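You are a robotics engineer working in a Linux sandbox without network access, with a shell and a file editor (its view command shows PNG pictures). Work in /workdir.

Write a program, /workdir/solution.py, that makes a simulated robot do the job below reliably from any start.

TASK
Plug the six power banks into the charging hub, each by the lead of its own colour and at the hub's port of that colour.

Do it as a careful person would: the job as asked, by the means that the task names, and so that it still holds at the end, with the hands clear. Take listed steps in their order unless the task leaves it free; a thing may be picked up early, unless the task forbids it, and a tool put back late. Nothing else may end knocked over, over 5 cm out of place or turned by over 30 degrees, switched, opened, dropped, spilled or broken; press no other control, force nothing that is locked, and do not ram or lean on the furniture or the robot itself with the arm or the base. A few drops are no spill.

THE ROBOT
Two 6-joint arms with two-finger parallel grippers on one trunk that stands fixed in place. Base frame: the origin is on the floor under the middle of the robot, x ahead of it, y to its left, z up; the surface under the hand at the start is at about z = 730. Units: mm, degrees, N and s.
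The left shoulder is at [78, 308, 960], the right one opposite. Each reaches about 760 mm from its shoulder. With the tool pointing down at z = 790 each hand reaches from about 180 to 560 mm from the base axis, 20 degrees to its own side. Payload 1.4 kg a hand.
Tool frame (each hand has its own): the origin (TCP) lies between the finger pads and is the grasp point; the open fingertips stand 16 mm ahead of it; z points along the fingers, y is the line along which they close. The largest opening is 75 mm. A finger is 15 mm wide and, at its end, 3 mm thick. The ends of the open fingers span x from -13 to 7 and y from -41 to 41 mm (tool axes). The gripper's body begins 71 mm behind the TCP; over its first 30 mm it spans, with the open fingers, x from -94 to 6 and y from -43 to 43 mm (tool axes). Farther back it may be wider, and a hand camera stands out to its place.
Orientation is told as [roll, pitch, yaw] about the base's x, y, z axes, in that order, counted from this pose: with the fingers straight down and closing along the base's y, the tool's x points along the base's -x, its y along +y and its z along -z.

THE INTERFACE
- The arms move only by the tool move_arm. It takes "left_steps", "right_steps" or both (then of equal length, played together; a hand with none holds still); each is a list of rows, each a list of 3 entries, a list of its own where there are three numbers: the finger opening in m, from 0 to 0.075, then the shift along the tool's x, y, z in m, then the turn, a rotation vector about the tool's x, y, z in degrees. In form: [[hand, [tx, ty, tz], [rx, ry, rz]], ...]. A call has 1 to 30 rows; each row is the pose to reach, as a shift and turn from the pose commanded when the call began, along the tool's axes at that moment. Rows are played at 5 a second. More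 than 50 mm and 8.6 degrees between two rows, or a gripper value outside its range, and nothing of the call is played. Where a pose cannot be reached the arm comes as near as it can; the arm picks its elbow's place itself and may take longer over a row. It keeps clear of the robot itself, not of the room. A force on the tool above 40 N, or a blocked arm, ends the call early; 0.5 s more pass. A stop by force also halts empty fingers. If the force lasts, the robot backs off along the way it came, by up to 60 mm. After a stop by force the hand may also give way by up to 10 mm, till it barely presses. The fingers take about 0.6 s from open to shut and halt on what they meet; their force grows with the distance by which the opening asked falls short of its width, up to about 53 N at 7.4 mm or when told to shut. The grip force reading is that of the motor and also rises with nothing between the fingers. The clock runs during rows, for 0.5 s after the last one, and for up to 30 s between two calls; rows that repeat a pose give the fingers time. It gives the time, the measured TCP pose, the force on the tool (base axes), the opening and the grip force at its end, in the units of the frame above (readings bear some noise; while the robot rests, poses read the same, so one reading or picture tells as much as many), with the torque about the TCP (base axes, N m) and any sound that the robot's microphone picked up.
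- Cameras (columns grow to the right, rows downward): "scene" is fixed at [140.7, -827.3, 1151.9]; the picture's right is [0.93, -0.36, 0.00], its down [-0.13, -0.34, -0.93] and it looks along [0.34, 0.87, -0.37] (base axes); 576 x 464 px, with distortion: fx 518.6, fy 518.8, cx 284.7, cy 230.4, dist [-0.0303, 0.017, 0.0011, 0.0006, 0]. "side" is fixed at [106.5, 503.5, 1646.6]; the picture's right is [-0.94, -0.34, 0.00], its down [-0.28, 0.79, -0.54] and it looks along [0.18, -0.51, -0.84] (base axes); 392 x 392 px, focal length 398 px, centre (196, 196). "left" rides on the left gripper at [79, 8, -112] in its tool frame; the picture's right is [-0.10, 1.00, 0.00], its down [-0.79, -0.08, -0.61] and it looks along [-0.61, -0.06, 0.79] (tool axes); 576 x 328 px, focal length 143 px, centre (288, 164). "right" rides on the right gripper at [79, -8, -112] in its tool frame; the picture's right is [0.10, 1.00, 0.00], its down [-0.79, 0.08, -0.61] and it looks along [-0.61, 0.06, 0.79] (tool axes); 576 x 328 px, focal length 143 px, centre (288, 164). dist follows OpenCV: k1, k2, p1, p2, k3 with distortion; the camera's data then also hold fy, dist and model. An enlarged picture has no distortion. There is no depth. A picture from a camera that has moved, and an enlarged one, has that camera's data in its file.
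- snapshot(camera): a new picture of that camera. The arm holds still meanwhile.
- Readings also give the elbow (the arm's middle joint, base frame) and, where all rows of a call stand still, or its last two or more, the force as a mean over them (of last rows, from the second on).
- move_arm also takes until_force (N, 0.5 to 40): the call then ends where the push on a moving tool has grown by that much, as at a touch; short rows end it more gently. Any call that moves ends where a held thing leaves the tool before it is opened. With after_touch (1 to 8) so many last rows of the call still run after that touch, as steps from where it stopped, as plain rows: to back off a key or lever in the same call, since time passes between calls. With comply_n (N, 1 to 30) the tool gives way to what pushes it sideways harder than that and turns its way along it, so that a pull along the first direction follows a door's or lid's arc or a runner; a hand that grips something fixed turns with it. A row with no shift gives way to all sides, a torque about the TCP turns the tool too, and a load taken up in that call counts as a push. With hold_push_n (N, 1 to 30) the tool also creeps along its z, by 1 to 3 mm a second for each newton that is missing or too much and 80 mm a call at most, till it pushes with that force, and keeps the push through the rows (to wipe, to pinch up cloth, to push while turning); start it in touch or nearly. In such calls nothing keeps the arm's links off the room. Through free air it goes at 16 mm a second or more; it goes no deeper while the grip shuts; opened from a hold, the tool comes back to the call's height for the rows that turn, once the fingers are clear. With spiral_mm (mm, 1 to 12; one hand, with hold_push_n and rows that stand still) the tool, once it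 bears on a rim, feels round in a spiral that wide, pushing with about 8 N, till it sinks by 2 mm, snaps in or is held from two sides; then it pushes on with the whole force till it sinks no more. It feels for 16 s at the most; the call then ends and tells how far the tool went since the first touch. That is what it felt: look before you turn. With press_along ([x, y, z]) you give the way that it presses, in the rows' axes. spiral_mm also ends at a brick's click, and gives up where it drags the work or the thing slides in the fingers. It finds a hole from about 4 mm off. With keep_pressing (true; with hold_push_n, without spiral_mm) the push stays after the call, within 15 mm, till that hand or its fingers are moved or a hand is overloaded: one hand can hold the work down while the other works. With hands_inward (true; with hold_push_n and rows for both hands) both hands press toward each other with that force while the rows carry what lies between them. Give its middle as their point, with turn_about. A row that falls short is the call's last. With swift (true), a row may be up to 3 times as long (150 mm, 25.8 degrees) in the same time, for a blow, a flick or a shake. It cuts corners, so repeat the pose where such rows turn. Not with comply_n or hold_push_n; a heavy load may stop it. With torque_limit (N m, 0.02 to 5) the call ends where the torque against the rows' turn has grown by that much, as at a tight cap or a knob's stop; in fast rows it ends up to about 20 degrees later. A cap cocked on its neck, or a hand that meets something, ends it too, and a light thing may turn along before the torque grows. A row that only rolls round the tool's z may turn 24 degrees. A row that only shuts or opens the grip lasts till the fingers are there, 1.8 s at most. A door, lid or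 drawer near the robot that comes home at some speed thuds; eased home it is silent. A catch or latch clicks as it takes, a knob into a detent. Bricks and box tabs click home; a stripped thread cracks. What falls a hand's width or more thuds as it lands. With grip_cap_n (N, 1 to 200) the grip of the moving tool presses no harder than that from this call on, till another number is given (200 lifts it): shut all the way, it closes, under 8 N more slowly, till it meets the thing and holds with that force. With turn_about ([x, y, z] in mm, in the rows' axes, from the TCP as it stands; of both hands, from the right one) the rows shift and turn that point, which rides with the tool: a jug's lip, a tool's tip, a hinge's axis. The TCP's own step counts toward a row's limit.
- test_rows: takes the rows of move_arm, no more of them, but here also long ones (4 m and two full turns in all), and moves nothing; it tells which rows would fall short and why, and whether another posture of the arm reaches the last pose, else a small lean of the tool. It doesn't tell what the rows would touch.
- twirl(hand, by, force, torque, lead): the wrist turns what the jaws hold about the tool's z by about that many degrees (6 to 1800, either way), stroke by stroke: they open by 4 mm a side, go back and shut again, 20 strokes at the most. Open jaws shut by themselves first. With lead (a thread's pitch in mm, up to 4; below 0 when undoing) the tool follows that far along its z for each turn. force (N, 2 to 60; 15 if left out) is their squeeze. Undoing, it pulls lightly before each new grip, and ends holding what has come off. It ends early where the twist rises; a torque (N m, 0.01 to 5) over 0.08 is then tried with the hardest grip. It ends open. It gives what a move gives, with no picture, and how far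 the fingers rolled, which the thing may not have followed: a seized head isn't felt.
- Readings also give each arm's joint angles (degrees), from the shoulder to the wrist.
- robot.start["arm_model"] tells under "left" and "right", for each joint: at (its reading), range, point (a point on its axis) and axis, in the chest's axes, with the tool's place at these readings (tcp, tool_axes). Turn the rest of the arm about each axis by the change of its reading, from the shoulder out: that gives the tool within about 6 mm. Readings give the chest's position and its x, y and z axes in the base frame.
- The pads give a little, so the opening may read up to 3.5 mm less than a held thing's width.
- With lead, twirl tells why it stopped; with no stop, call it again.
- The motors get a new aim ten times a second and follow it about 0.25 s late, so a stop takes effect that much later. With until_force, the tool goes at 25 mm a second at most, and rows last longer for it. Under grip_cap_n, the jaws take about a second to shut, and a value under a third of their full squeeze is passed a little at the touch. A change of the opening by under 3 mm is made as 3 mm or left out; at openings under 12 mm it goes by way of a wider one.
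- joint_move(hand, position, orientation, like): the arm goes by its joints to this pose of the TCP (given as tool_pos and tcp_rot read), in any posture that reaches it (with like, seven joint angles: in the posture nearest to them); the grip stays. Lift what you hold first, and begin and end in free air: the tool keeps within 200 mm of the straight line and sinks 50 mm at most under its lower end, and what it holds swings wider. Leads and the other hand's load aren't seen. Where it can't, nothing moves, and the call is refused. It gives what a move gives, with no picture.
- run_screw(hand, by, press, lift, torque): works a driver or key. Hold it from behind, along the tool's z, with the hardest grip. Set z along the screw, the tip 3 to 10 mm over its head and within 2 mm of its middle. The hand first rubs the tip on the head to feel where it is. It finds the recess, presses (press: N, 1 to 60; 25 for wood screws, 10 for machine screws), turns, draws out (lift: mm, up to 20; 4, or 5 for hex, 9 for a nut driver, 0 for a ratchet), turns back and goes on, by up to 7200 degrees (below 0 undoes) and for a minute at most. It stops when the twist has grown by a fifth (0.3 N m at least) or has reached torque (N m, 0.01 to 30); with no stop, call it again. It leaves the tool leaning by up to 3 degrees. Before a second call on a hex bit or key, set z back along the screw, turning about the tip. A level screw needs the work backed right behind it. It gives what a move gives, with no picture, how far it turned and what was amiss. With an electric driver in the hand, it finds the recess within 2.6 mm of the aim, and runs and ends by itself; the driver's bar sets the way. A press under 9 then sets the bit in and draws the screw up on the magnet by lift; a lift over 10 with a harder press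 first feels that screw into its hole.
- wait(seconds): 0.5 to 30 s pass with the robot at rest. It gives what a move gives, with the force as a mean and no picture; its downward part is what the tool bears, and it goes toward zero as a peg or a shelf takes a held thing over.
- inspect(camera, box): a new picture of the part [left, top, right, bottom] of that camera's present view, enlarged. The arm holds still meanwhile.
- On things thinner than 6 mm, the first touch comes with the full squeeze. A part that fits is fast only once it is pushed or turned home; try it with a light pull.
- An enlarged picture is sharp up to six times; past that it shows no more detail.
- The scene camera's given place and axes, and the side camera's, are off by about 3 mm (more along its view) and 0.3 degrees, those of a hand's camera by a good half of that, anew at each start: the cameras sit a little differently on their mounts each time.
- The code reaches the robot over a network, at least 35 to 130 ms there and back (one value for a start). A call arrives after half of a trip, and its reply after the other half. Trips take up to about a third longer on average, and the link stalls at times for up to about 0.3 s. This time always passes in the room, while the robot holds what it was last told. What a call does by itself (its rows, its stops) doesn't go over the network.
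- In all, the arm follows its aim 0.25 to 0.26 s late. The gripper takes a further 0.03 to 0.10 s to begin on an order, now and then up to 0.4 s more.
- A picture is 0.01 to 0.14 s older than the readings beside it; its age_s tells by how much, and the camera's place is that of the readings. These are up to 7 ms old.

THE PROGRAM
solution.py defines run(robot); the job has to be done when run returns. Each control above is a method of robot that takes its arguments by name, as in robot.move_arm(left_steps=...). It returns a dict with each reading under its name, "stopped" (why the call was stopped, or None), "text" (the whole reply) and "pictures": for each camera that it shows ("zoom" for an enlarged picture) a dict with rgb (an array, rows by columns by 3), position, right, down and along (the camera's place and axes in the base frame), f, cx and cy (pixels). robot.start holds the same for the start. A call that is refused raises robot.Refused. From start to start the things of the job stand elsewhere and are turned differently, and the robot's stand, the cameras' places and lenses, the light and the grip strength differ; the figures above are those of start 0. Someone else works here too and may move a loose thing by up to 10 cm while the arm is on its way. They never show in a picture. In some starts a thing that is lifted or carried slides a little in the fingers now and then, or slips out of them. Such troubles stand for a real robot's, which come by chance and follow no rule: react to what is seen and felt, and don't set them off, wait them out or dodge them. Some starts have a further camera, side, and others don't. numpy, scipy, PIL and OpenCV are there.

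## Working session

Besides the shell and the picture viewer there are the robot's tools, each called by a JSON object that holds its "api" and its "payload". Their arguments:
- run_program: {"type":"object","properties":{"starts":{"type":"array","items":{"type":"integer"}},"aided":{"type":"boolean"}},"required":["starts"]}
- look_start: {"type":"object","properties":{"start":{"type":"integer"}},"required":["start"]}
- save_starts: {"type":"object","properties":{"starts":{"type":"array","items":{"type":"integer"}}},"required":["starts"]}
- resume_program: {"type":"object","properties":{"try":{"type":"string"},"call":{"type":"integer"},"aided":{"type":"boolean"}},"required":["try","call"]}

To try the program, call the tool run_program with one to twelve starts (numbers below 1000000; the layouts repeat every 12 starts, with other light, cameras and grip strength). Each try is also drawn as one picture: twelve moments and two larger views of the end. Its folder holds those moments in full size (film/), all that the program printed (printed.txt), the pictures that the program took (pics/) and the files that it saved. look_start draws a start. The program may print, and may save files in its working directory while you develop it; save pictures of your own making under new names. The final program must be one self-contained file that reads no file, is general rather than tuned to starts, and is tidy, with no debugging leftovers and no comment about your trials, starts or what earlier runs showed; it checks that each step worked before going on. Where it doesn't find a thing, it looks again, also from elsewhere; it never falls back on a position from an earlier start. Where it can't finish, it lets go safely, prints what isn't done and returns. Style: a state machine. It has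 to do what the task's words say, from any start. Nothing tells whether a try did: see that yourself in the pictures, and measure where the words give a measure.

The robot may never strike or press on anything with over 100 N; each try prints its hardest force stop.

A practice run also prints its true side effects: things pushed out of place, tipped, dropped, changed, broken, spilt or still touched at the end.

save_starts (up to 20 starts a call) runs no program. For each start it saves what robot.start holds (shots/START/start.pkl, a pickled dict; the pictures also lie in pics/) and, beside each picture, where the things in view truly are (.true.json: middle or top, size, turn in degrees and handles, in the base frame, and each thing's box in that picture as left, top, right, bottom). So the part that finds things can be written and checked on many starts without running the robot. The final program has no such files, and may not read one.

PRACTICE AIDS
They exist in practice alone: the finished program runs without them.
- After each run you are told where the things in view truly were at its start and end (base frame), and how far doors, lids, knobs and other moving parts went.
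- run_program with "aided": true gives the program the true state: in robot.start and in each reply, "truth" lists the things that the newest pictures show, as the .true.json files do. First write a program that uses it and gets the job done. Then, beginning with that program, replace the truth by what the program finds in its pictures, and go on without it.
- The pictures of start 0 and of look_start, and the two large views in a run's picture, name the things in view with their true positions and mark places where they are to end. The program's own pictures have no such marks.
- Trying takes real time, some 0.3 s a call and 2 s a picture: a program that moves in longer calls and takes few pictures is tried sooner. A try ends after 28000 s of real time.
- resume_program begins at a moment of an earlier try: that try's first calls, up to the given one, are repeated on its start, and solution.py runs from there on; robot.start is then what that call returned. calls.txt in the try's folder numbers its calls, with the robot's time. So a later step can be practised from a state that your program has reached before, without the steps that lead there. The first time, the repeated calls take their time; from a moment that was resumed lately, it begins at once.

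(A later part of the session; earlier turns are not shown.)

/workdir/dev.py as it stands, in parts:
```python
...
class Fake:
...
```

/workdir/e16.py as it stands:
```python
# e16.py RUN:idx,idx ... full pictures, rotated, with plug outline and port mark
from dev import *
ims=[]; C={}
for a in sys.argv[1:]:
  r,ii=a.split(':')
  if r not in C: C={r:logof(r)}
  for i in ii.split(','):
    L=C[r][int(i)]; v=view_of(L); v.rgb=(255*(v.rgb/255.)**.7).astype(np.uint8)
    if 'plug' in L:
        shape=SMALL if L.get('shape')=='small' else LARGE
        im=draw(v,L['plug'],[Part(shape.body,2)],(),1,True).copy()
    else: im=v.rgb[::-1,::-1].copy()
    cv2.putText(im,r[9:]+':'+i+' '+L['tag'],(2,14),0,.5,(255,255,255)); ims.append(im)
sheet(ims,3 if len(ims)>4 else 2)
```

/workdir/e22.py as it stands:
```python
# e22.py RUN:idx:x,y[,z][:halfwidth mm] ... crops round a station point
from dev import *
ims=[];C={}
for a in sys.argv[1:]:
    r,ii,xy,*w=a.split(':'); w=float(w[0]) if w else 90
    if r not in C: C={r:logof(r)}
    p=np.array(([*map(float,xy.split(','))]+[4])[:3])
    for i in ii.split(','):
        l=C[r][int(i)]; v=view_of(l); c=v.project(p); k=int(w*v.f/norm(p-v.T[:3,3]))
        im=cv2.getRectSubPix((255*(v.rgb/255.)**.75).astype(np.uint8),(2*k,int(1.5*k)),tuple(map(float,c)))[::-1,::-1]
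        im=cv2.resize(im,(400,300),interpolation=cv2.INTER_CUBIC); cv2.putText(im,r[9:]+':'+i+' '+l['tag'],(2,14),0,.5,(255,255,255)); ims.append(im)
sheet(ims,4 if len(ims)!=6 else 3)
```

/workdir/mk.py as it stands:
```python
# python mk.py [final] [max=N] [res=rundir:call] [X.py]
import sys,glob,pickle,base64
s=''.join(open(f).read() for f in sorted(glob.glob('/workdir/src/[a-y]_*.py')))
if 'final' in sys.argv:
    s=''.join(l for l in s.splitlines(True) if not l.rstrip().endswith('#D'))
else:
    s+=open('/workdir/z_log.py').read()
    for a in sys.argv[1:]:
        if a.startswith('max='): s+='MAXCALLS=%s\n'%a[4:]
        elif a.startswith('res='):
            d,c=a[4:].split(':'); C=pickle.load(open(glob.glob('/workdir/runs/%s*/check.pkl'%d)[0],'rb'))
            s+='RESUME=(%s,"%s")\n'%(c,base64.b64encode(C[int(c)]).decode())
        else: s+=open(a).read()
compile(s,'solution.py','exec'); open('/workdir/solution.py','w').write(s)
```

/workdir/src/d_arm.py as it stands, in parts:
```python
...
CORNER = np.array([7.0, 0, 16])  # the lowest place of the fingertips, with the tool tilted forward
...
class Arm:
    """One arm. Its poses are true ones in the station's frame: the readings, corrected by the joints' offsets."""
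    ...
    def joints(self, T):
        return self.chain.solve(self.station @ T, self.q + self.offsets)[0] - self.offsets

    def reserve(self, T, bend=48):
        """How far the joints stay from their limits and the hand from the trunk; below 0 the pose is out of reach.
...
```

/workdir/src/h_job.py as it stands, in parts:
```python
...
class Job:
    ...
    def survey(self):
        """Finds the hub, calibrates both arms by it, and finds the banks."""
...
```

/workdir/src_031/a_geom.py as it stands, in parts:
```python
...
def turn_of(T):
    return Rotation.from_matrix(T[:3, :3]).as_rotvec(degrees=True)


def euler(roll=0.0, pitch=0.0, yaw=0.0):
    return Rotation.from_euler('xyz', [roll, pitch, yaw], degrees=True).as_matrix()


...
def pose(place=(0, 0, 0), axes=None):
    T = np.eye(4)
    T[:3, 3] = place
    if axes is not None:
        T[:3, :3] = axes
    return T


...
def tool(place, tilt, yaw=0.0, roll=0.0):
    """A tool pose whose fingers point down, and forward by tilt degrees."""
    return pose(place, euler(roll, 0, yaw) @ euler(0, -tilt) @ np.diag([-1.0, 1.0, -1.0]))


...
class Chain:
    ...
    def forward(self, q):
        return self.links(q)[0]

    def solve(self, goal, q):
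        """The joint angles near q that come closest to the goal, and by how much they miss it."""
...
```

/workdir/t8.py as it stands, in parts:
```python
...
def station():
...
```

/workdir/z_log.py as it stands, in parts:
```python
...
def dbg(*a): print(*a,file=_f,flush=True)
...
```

View /workdir/v/a.png

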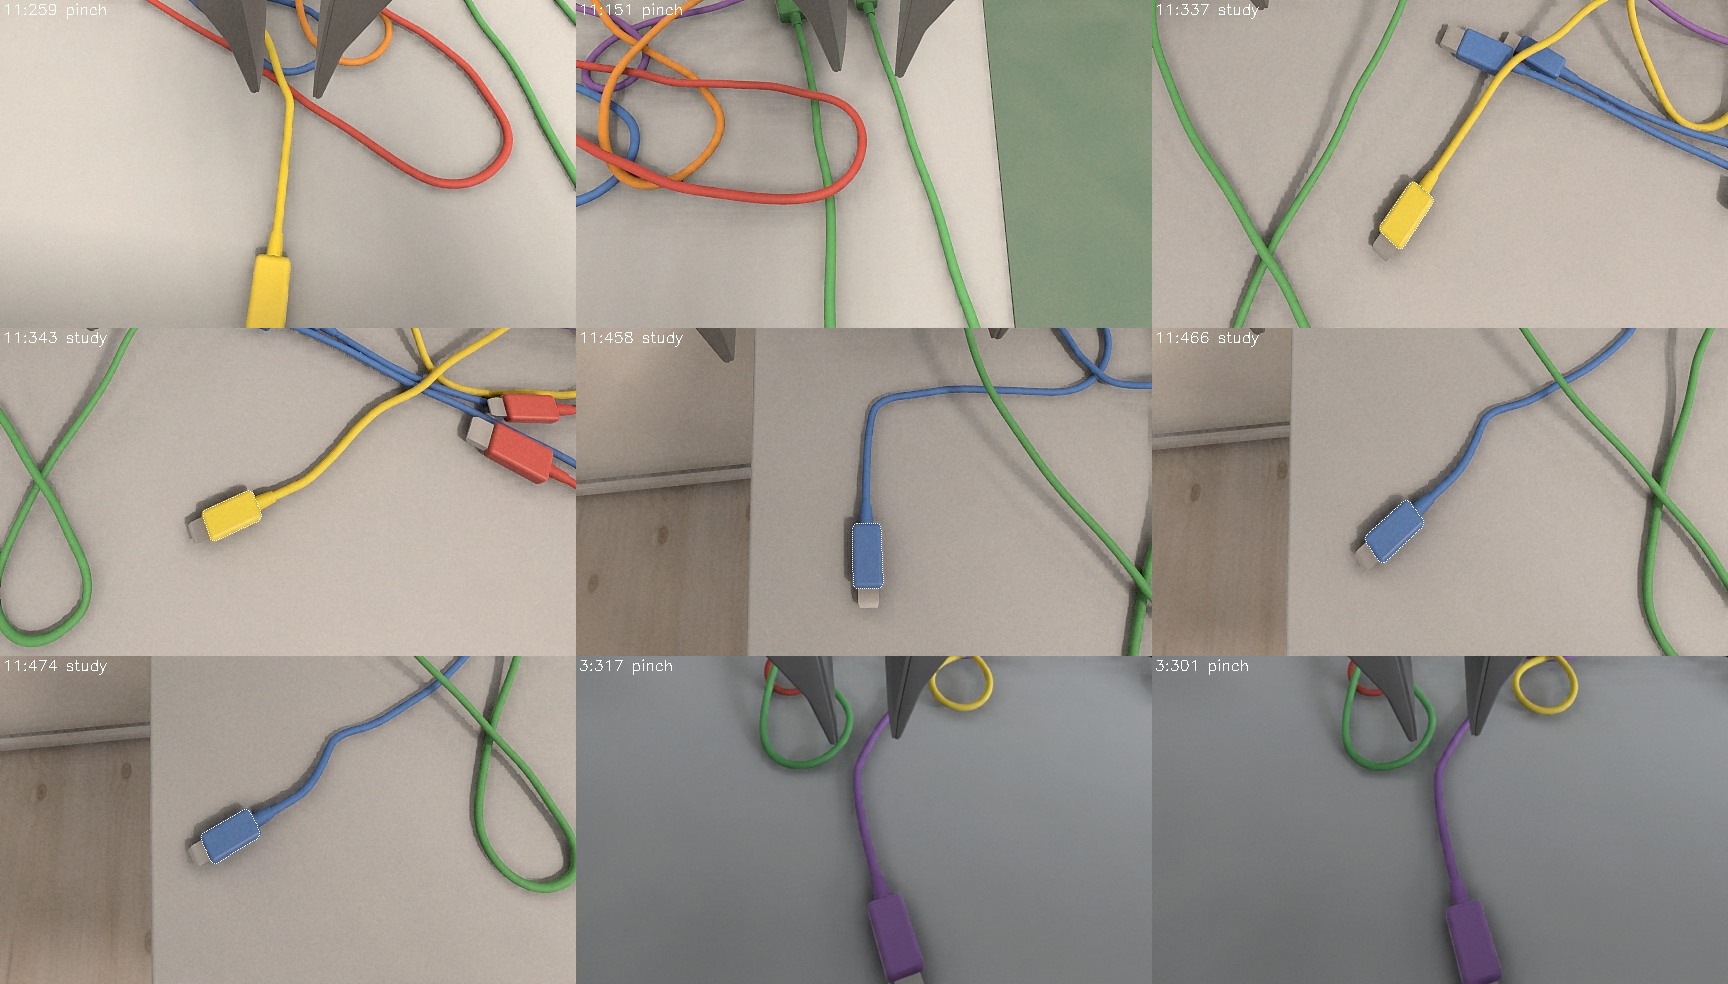

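View /workdir/v/b.png

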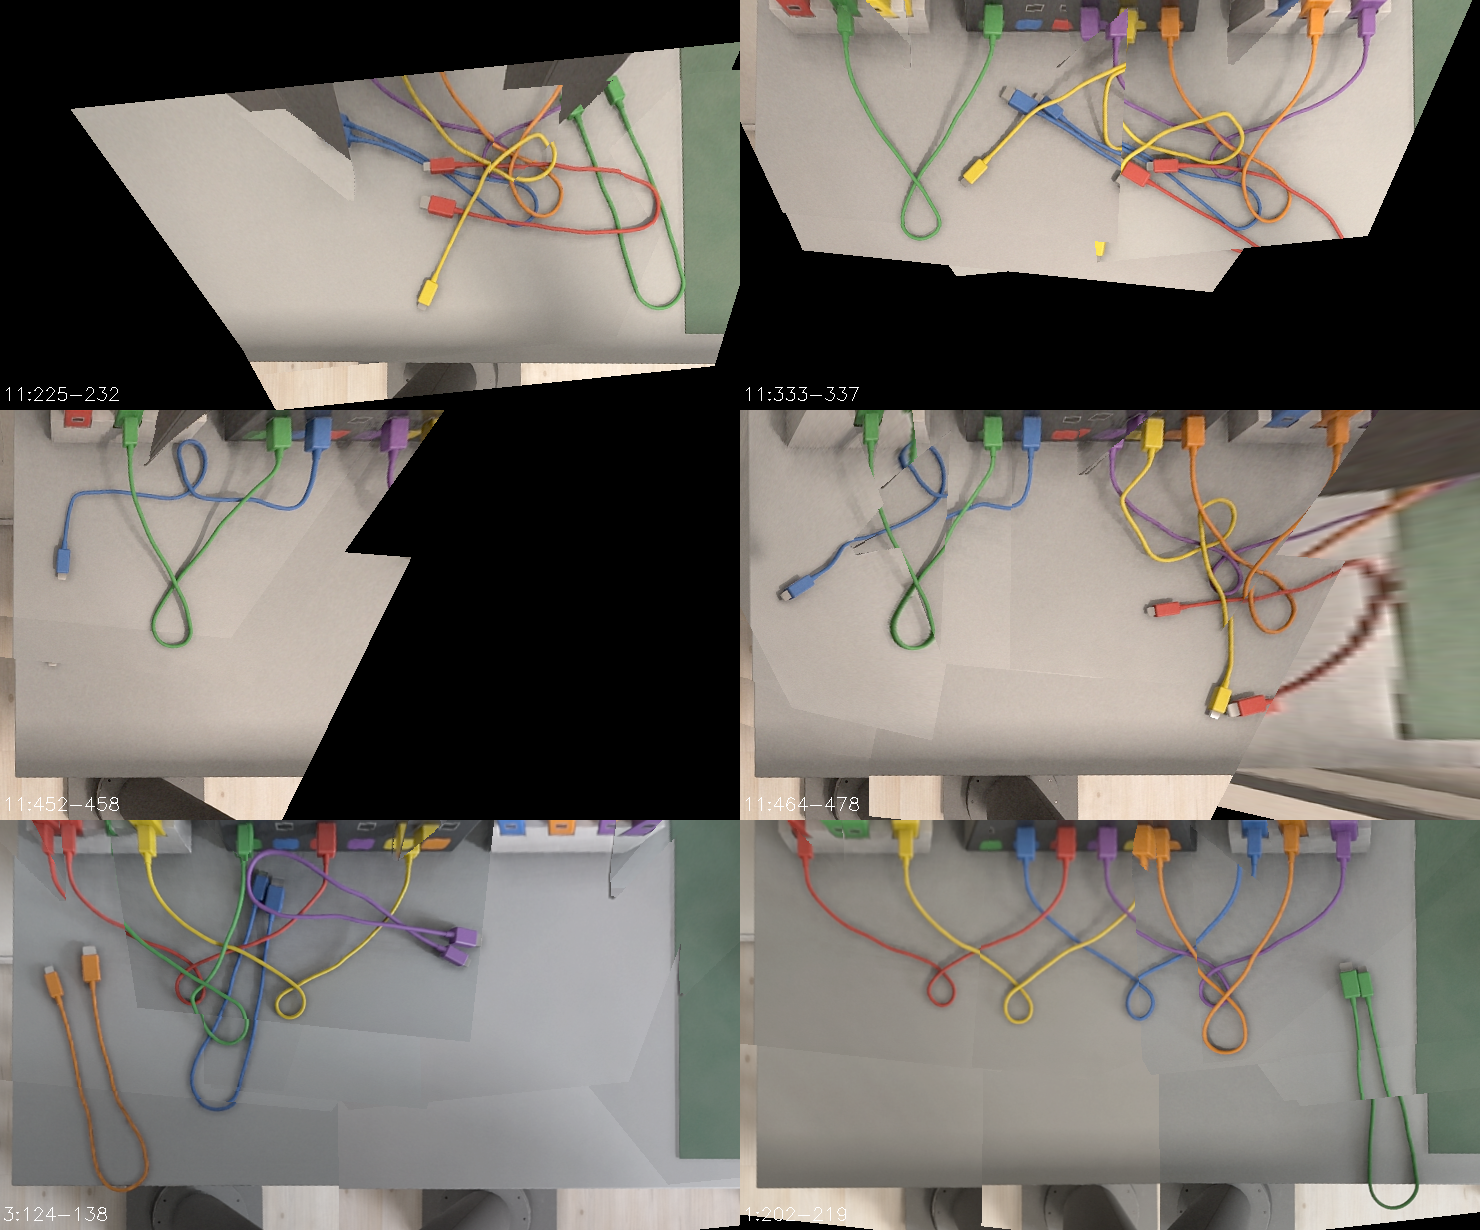

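```bash
cd /workdir && for s in 11 3 9 1; do echo; grep -h "^choose ......\? " runs/033_start$s/out.txt | head -3 | cut -c1-330; done; python e22.py 2>&1 | tail -1; python e16.py 033_start11:13,14,15,18 && cp v/m.png v/a.png; cat src/a_geom.py | sed -n 1,90p
```

```text
choose ypborg gL(-73,-223,19):0.5 gS(-57,-264,19):0.2 bL(-75,53,15):0.9y44 bS(-77,100,8):0.5 rL(-66,187,-28):0.4o27 rS(-78,143,-23):-0.0o48 pL(-57,-155,25):0.7 pS(-75,-115,27):-0.0 yL(-111,-30,-18):0.9b49 yS(-128,-62,-15):-0.0 oL(-100,239,4):1.1 oS(-110,275,1):-0.0r40
choose pboryg gL(-73,-224,20):0.7 gS(-58,-265,19):0.3 bL(-127,50,59):0.1 bS(-147,19,54):-0.0 rL(-66,187,-28):0.4o27 rS(-78,143,-23):-0.0o48 pL(-56,-155,26):0.7 pS(-75,-115,26):-0.0 yL(-191,53,45):0.8 yS(-219,53,51):0.6 oL(-100,240,4):1.0 oS(-110,275,1):0.6
choose boryg gL(-74,-223,20):4.2p1 gS(-57,-265,19):8.9 bL(-114,66,50):0.0 bS(-135,37,-130):-0.0 rL(-66,186,-27):1.7o28 rS(-78,143,-24):-0.0o48 yL(-197,46,46):1.8 yS(-221,51,51):0.6 oL(-103,235,4):1.5 oS(-114,270,0):-0.0r39

choose rygpbo gL(-53,-203,-16):0.0p57 gS(-65,-246,-18):0.2p62 bL(-27,31,5):0.0 bS(-32,74,8):-0.0 rL(-47,196,-39):1.7 rS(-73,162,-39):-0.0 pL(-88,-161,13):0.0g39 pS(-107,-107,9):-0.0g36 yL(-45,-12,15):0.9 yS(-33,-53,12):2.1 oL(-117,243,22):2.7r26 oS(-134,284,22):-0.0r35
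choose gypbo gL(-53,-203,-15):0.0p57 gS(-64,-246,-16):0.3p62 bL(-26,32,4):5.1 bS(-32,74,6):-0.0r12 pL(-89,-161,13):0.0g39 pS(-106,-107,9):-0.0g36 yL(-44,-12,15):1.8 yS(-33,-53,15):2.9 oL(-119,243,22):0.3 oS(-135,284,22):-0.0
choose ygpbo gL(-53,-203,-16):0.0p57 gS(-53,-204,-15):-0.0p58 bL(-27,32,4):4.5r11 bS(-31,76,9):0.1r14 pL(-89,-161,14):0.0g39 pS(-107,-108,9):-0.0g36 yL(-45,-12,13):0.2 yS(-33,-55,13):-0.0 oL(-117,243,22):0.0 oS(-137,286,23):-0.0

choose rypbog gL(-168,-209,13):0.0 gS(-162,-256,13):-0.0 bL(-50,43,13):1.0 bS(-59,87,12):0.4r49 rL(-156,92,-6):0.7 rS(-158,40,-6):0.4 pL(-57,-152,-24):0.0y37 pS(-38,-111,-24):-0.0y40 yL(-119,-23,23):0.1p34 yS(-97,-41,31):1.2 oL(-161,204,-11):0.8 oS(-151,246,-12):-0.0
choose ypbgo gL(-168,-209,12):0.0 gS(-156,-252,13):-0.0 bL(-50,45,12):2.6 bS(-59,88,11):-0.0r9 pL(-57,-152,-24):0.0y37 pS(-38,-111,-25):-0.0y40 yL(-119,-23,23):0.1p34 yS(-97,-41,30):1.3 oL(-161,204,-12):0.0 oS(-151,247,-12):-0.0

choose brypgo gL(-144,-241,12):0.9 gS(-133,-298,11):0.3 bL(-75,24,-19):0.0 bS(-60,67,-19):1.5 rL(-59,195,-1):0.0o42 rS(-71,151,4):-0.0 pL(-86,-190,18):0.3 pS(-99,-148,18):-0.0 yL(-35,-38,-18):2.3 yS(-47,-80,-16):0.1 oL(-116,253,20):0.2r47 oS(-137,277,26):-0.0
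choose rypgo gL(-144,-241,12):0.7 gS(-133,-298,14):0.5 rL(-59,195,-1):0.4o42 rS(-71,151,3):-0.0 pL(-86,-190,18):0.2 pS(-99,-148,17):7.2 yL(-35,-38,-17):2.6b18 yS(-47,-80,-17):0.1b22 oL(-122,249,18):0.0r45 oS(-132,291,27):-0.0
ValueError: max() iterable argument is empty
from itertools import permutations, product

import cv2
import numpy as np
from numpy.linalg import inv, norm
from scipy.optimize import least_squares
from scipy.spatial import KDTree
from scipy.spatial.transform import Rotation


def turn(vector):
    return Rotation.from_rotvec(vector, degrees=True).as_matrix()


def turn_of(T):
    return Rotation.from_matrix(T[:3, :3]).as_rotvec(degrees=True)


def euler(roll=0.0, pitch=0.0, yaw=0.0):
    return Rotation.from_euler('xyz', [roll, pitch, yaw], degrees=True).as_matrix()


def angles(T):
    return Rotation.from_matrix(T[:3, :3]).as_euler('xyz', degrees=True)


def pose(place=(0, 0, 0), axes=None):
    T = np.eye(4)
    T[:3, 3] = place
    if axes is not None:
        T[:3, :3] = axes
    return T


def carry(T, points):
    return np.asarray(points) @ T[:3, :3].T + T[:3, 3]


def tool(place, tilt, yaw=0.0, roll=0.0):
    """A tool pose whose fingers point down, and forward by tilt degrees."""
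    return pose(place, euler(roll, 0, yaw) @ euler(0, -tilt) @ np.diag([-1.0, 1.0, -1.0]))


def between(A, B, share):
    return pose(A[:3, 3] + share * (B[:3, 3] - A[:3, 3]), turn(share * turn_of(B @ inv(A))) @ A[:3, :3])


def wrap(degrees, period=360):
    return (degrees + period / 2) % period - period / 2


class Chain:
    """The kinematics of one arm, in the base frame."""
    JOINTS = [0, 1, 3, 4, 5, 6]

    def __init__(self, model, chest):
        self.zero = np.array(model['at'])[self.JOINTS]
        self.limits = np.array(model['range'])[self.JOINTS]
        self.points = carry(chest, np.array(model['point'])[self.JOINTS])
        axes = np.array(model['axis'])[self.JOINTS] @ chest[:3, :3].T
        self.axes = axes / norm(axes, axis=1, keepdims=True)
        self.home = chest @ pose(model['tcp'], Rotation.from_matrix(np.transpose(model['tool_axes'])).as_matrix())

    def links(self, q):
        """The tool's pose, and each joint's axis and a point on it."""
        T, axes, points = np.eye(4), [], []
        for R, axis, point in zip(turn(self.axes * (q - self.zero)[:, None]), self.axes, self.points):
            axes.append(T[:3, :3] @ axis)
            points.append(carry(T, point))
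            T = T @ pose(point - R @ point, R)
        return T @ self.home, np.array(axes), np.array(points)

    def forward(self, q):
        return self.links(q)[0]

    def solve(self, goal, q):
        """The joint angles near q that come closest to the goal, and by how much they miss it."""
        for _ in range(30):
            T, axes, points = self.links(q)
            error = np.r_[goal[:3, 3] - T[:3, 3], 4 * turn_of(goal @ inv(T))]
            if norm(error) < 0.005:
                break
            J = np.r_[np.radians(np.cross(axes, T[:3, 3] - points).T), 4 * axes.T]
            step = np.linalg.solve(J.T @ J + 0.02 * np.eye(6), J.T @ error)
            q = np.clip(q + step * min(1, 20 / abs(step).max()), *self.limits.T)
        return q, norm(error)
```

```bash
cd /workdir && grep -h -B3 -A2 "SHORT" runs/033_start9/out.txt | cut -c1-300; grep -h "SHORT" runs/033_start3/out.txt | cut -c1-250 | head -4; python - <<'EOF'
from dev import *
f=Fake(0); a=Arm(f,'left'); print(a.chain.limits, a.chain.points, a.chain.zero)
EOF
grep -l test_rows *.py runs/*/printed.txt 2>/dev/null | head
```

```text
> trace blue small plug @314 427s
  hoist left [-59.0 87.8] [-271.9 19.7] [-330.0 80.0] cost 1.7 hook 22 [-137.7 -31.0] hang 255 yaw 14>-29 spot -93 #127
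  pinch 2.8 [-1.5 3.2 0.0] [2.6 3.4 2.9]
   SHORT rm can: row 19 (row 19: the arm would meet the robot's body; short by 7.0 mm and 0.0 degrees) [217.4 131.3 760.2] [-10.7 -23.9 -131.8]
  pulled 2.8
   ! 465.9 stopped in row 1 (left hand): the arm was blocked (arm near the robot's body); the commanded pose is now the measured one None
   SHORT arm can: row 25 (row 25: the arm would meet the robot's body; short by 9.0 mm and 0.0 degrees) [223.6 -8.6 819.8] [2.8 -2.9 174.6]
   SHORT arm can: row 2 (row 2: the arm would meet the robot's body; short by 10.0 mm and 0.0 degrees) [224.5 -7.7 819.1] [2.5 -2.8 174.5]
   SHORT arm can: row 2 (row 2: the arm would meet the robot's body; short by 11.0 mm and 0.0 degrees) [224.9 -7.7 818.8] [2.4 -2.8 174.4]
   SHORT arm can: row 2 (row 2: the arm would meet the robot's body; short by 11.0 mm and 0.0 degrees) [224.9 -7.6 818.6] [2.3 -2.8 174.5]
[[-148.  173.]
 [ -88.  118.]
 [   2.  175.]
 [ -88.   88.]
 [   2.  178.]
 [-118.  118.]] [[  60.   300.1  919.1]
 [  78.2  308.4  960. ]
 [ 101.3  319.1 1222.8]
 [ 330.1  424.4 1208.2]
 [ 366.3  441.  1134.4]
 [ 330.4  424.9 1098.9]] [-24.71   5.54 101.53  72.64  90.5  -24.48]
t11.py
```

```bash
cd /workdir && grep -n -B3 -A6 test_rows t11.py | head -40; cat > x5.py <<'EOF'
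def EXPERIMENT(job,state):
    job.survey()
    arm=job.arm
    def test(*goals):
        steps=[inv(arm.aim)@arm.chain.forward(arm.joints(g)) for g in goals]
        rows=[[0.02,(s[:3,3]/1000).tolist(),turn_of(s).tolist()] for s in steps]
        t=time.time()
        try: r=job.robot.test_rows(**{arm.side+'_steps':rows})
        except Exception as e: dbg('EXC',e); return ''
        return r
    r=test(tool([-200,100,100],10)); dbg(r.keys(),r['text'])
    r=test(tool([-200,100,100],10),tool([-380,0,20],0),tool([-200,100,100],10,170)); dbg(r['text'])
    # reach map
    S=inv(arm.station)
    for yaw in (0,-90,-150,60):
      for lean in (0,15,30):
        out=[]
        for y in (-100,0,100,200,300):
            for z in (730,):
                lim=None; mine=None
                for x in range(260,140,-10):
                    T=S@pose([x,y,z],euler(0,lean))@tool([0,0,0],0,yaw)@pose(-CORNER)
                    if mine is None and arm.reserve(T)<0: mine=x+10
                    if lim is None:
                        q,miss=arm.chain.solve(arm.station@T,arm.q)
                        r=test(S@tool([330,y,850],0,yaw),T)
                        if miss>.5 or 'short' in r['text'] and 'by' in r['text']: lim=x+10; why='I' if miss>.5 else 'B' if 'body' in r['text'] else 'J'
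                out.append('%s%s/%s'%(lim,why if lim else '',mine))
        dbg(yaw,lean,out)
EOF
python mk.py x5.py
```

```text
3-    robot=job.robot; arm=job.arms[0]; res=[]
4-    def test(poses):
5-        steps=[inv(arm.aim)@T for T in poses]
6:        return robot.test_rows(left_steps=[[0.02,(s[:3,3]/1000).tolist(),turn_of(s).tolist()] for s in steps])
7-    first=True
8-    for y in (-120,0,100,200,300,400):
9-      for yaw in (-90,-45,0,45,90):
10-        for tilt in (-15,0,10,30):
11-          for z in (746,810):
12-            xs=np.arange(420,120,-10)
```

{"api": "run_program", "payload": {"starts": [3]}}

```text
start 3: the program ran to its end; ended at 81 s after 380 calls; force stops 0; side effects: none; picture: runs/034_start3/film.png
truly, at the start (base frame, mm): orange lead middle [291.0, 216.0, 732.0]; orange large plug middle [412.0, 243.0, 734.0], turned -67.0 degrees; orange small plug middle [394.0, 284.0, 734.0], turned -67.0 degrees; red lead middle [358.0, 222.0, 734.0]; red large plug middle [483.0, 196.0, 734.0], turned -129.0 degrees; red small plug middle [455.0, 162.0, 734.0], turned -129.0 degrees; blue lead middle [380.0, 39.0, 732.0]; blue large plug middle [504.0, 32.0, 734.0], turned -83.0 degrees; blue small plug middle [498.0, 76.0, 734.0], turned -83.0 degrees; yellow lead middle [373.0, -64.0, 732.0]; yellow large plug middle [486.0, -12.0, 734.0], turned -75.0 degrees; yellow small plug middle [497.0, -54.0, 734.0], turned -75.0 degrees; purple lead middle [313.0, -164.0, 734.0]; purple large plug middle [440.0, -161.0, 735.0], turned -77.0 degrees; purple small plug middle [422.0, -107.0, 734.0], turned -81.0 degrees; green lead middle [353.0, -189.0, 733.0]
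truly, at the end (base frame, mm): orange lead middle [291.0, 216.0, 732.0]; orange large plug middle [412.0, 243.0, 734.0], turned -67.0 degrees; orange small plug middle [394.0, 284.0, 734.0], turned -67.0 degrees; red lead middle [358.0, 222.0, 734.0]; red large plug middle [483.0, 196.0, 734.0], turned -129.0 degrees; red small plug middle [455.0, 162.0, 734.0], turned -129.0 degrees; blue lead middle [380.0, 39.0, 732.0]; blue large plug middle [504.0, 32.0, 734.0], turned -83.0 degrees; blue small plug middle [498.0, 76.0, 734.0], turned -83.0 degrees; yellow lead middle [373.0, -64.0, 732.0]; yellow large plug middle [486.0, -12.0, 734.0], turned -75.0 degrees; yellow small plug middle [497.0, -54.0, 734.0], turned -75.0 degrees; purple lead middle [313.0, -164.0, 734.0]; purple large plug middle [440.0, -161.0, 735.0], turned -77.0 degrees; purple small plug middle [422.0, -107.0, 734.0], turned -81.0 degrees; green lead middle [353.0, -189.0, 733.0]
```

```bash
cd /workdir && cat runs/034*/out.txt | cut -c1-700
```

```text
dict_keys(['stopped', 'text', 'every row is in reach', 'pictures']) every row is in reach
left hand would fall short: row 2, 3 (row 2: the arm would meet the robot's body; short by 34.0 mm and 2.0 degrees; another posture of the arm reaches the last pose)
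0 0 ['180B/270', '180B/270', '250B/270', '250B/270', '250B/270']
0 15 ['170B/230', '160B/230', '160B/230', 'None/230', '160B/230']
0 30 ['270I/270', 'None/200', 'None/200', 'None/190', 'None/190']
-90 0 ['250B/260', '240B/250', '240B/250', '230B/240', '230B/240']
-90 15 ['230B/270', '220B/220', '220B/220', '210B/220', '210B/210']
-90 30 ['270I/270', '200B/210', '200B/200', '190B/200', '190B/190']
-150 0 ['270B/240', '270B/240', '270B/240', '270B/270', '270I/270']
-150 15 ['270B/220', '270B/220', '270B/210', '270I/270', '270I/270']
-150 30 ['250B/270', '240B/210', '240B/270', '270I/270', '270I/270']
60 0 ['260I/270', '230B/260', '220B/250', '220B/250', '220B/240']
60 15 ['210I/270', '210B/210', '200B/210', '200B/210', '190B/200']
60 30 ['200B/210', '190B/200', '190B/200', '180B/190', '170B/190']
real 83s cpu 4s calls 380 sim 24
```

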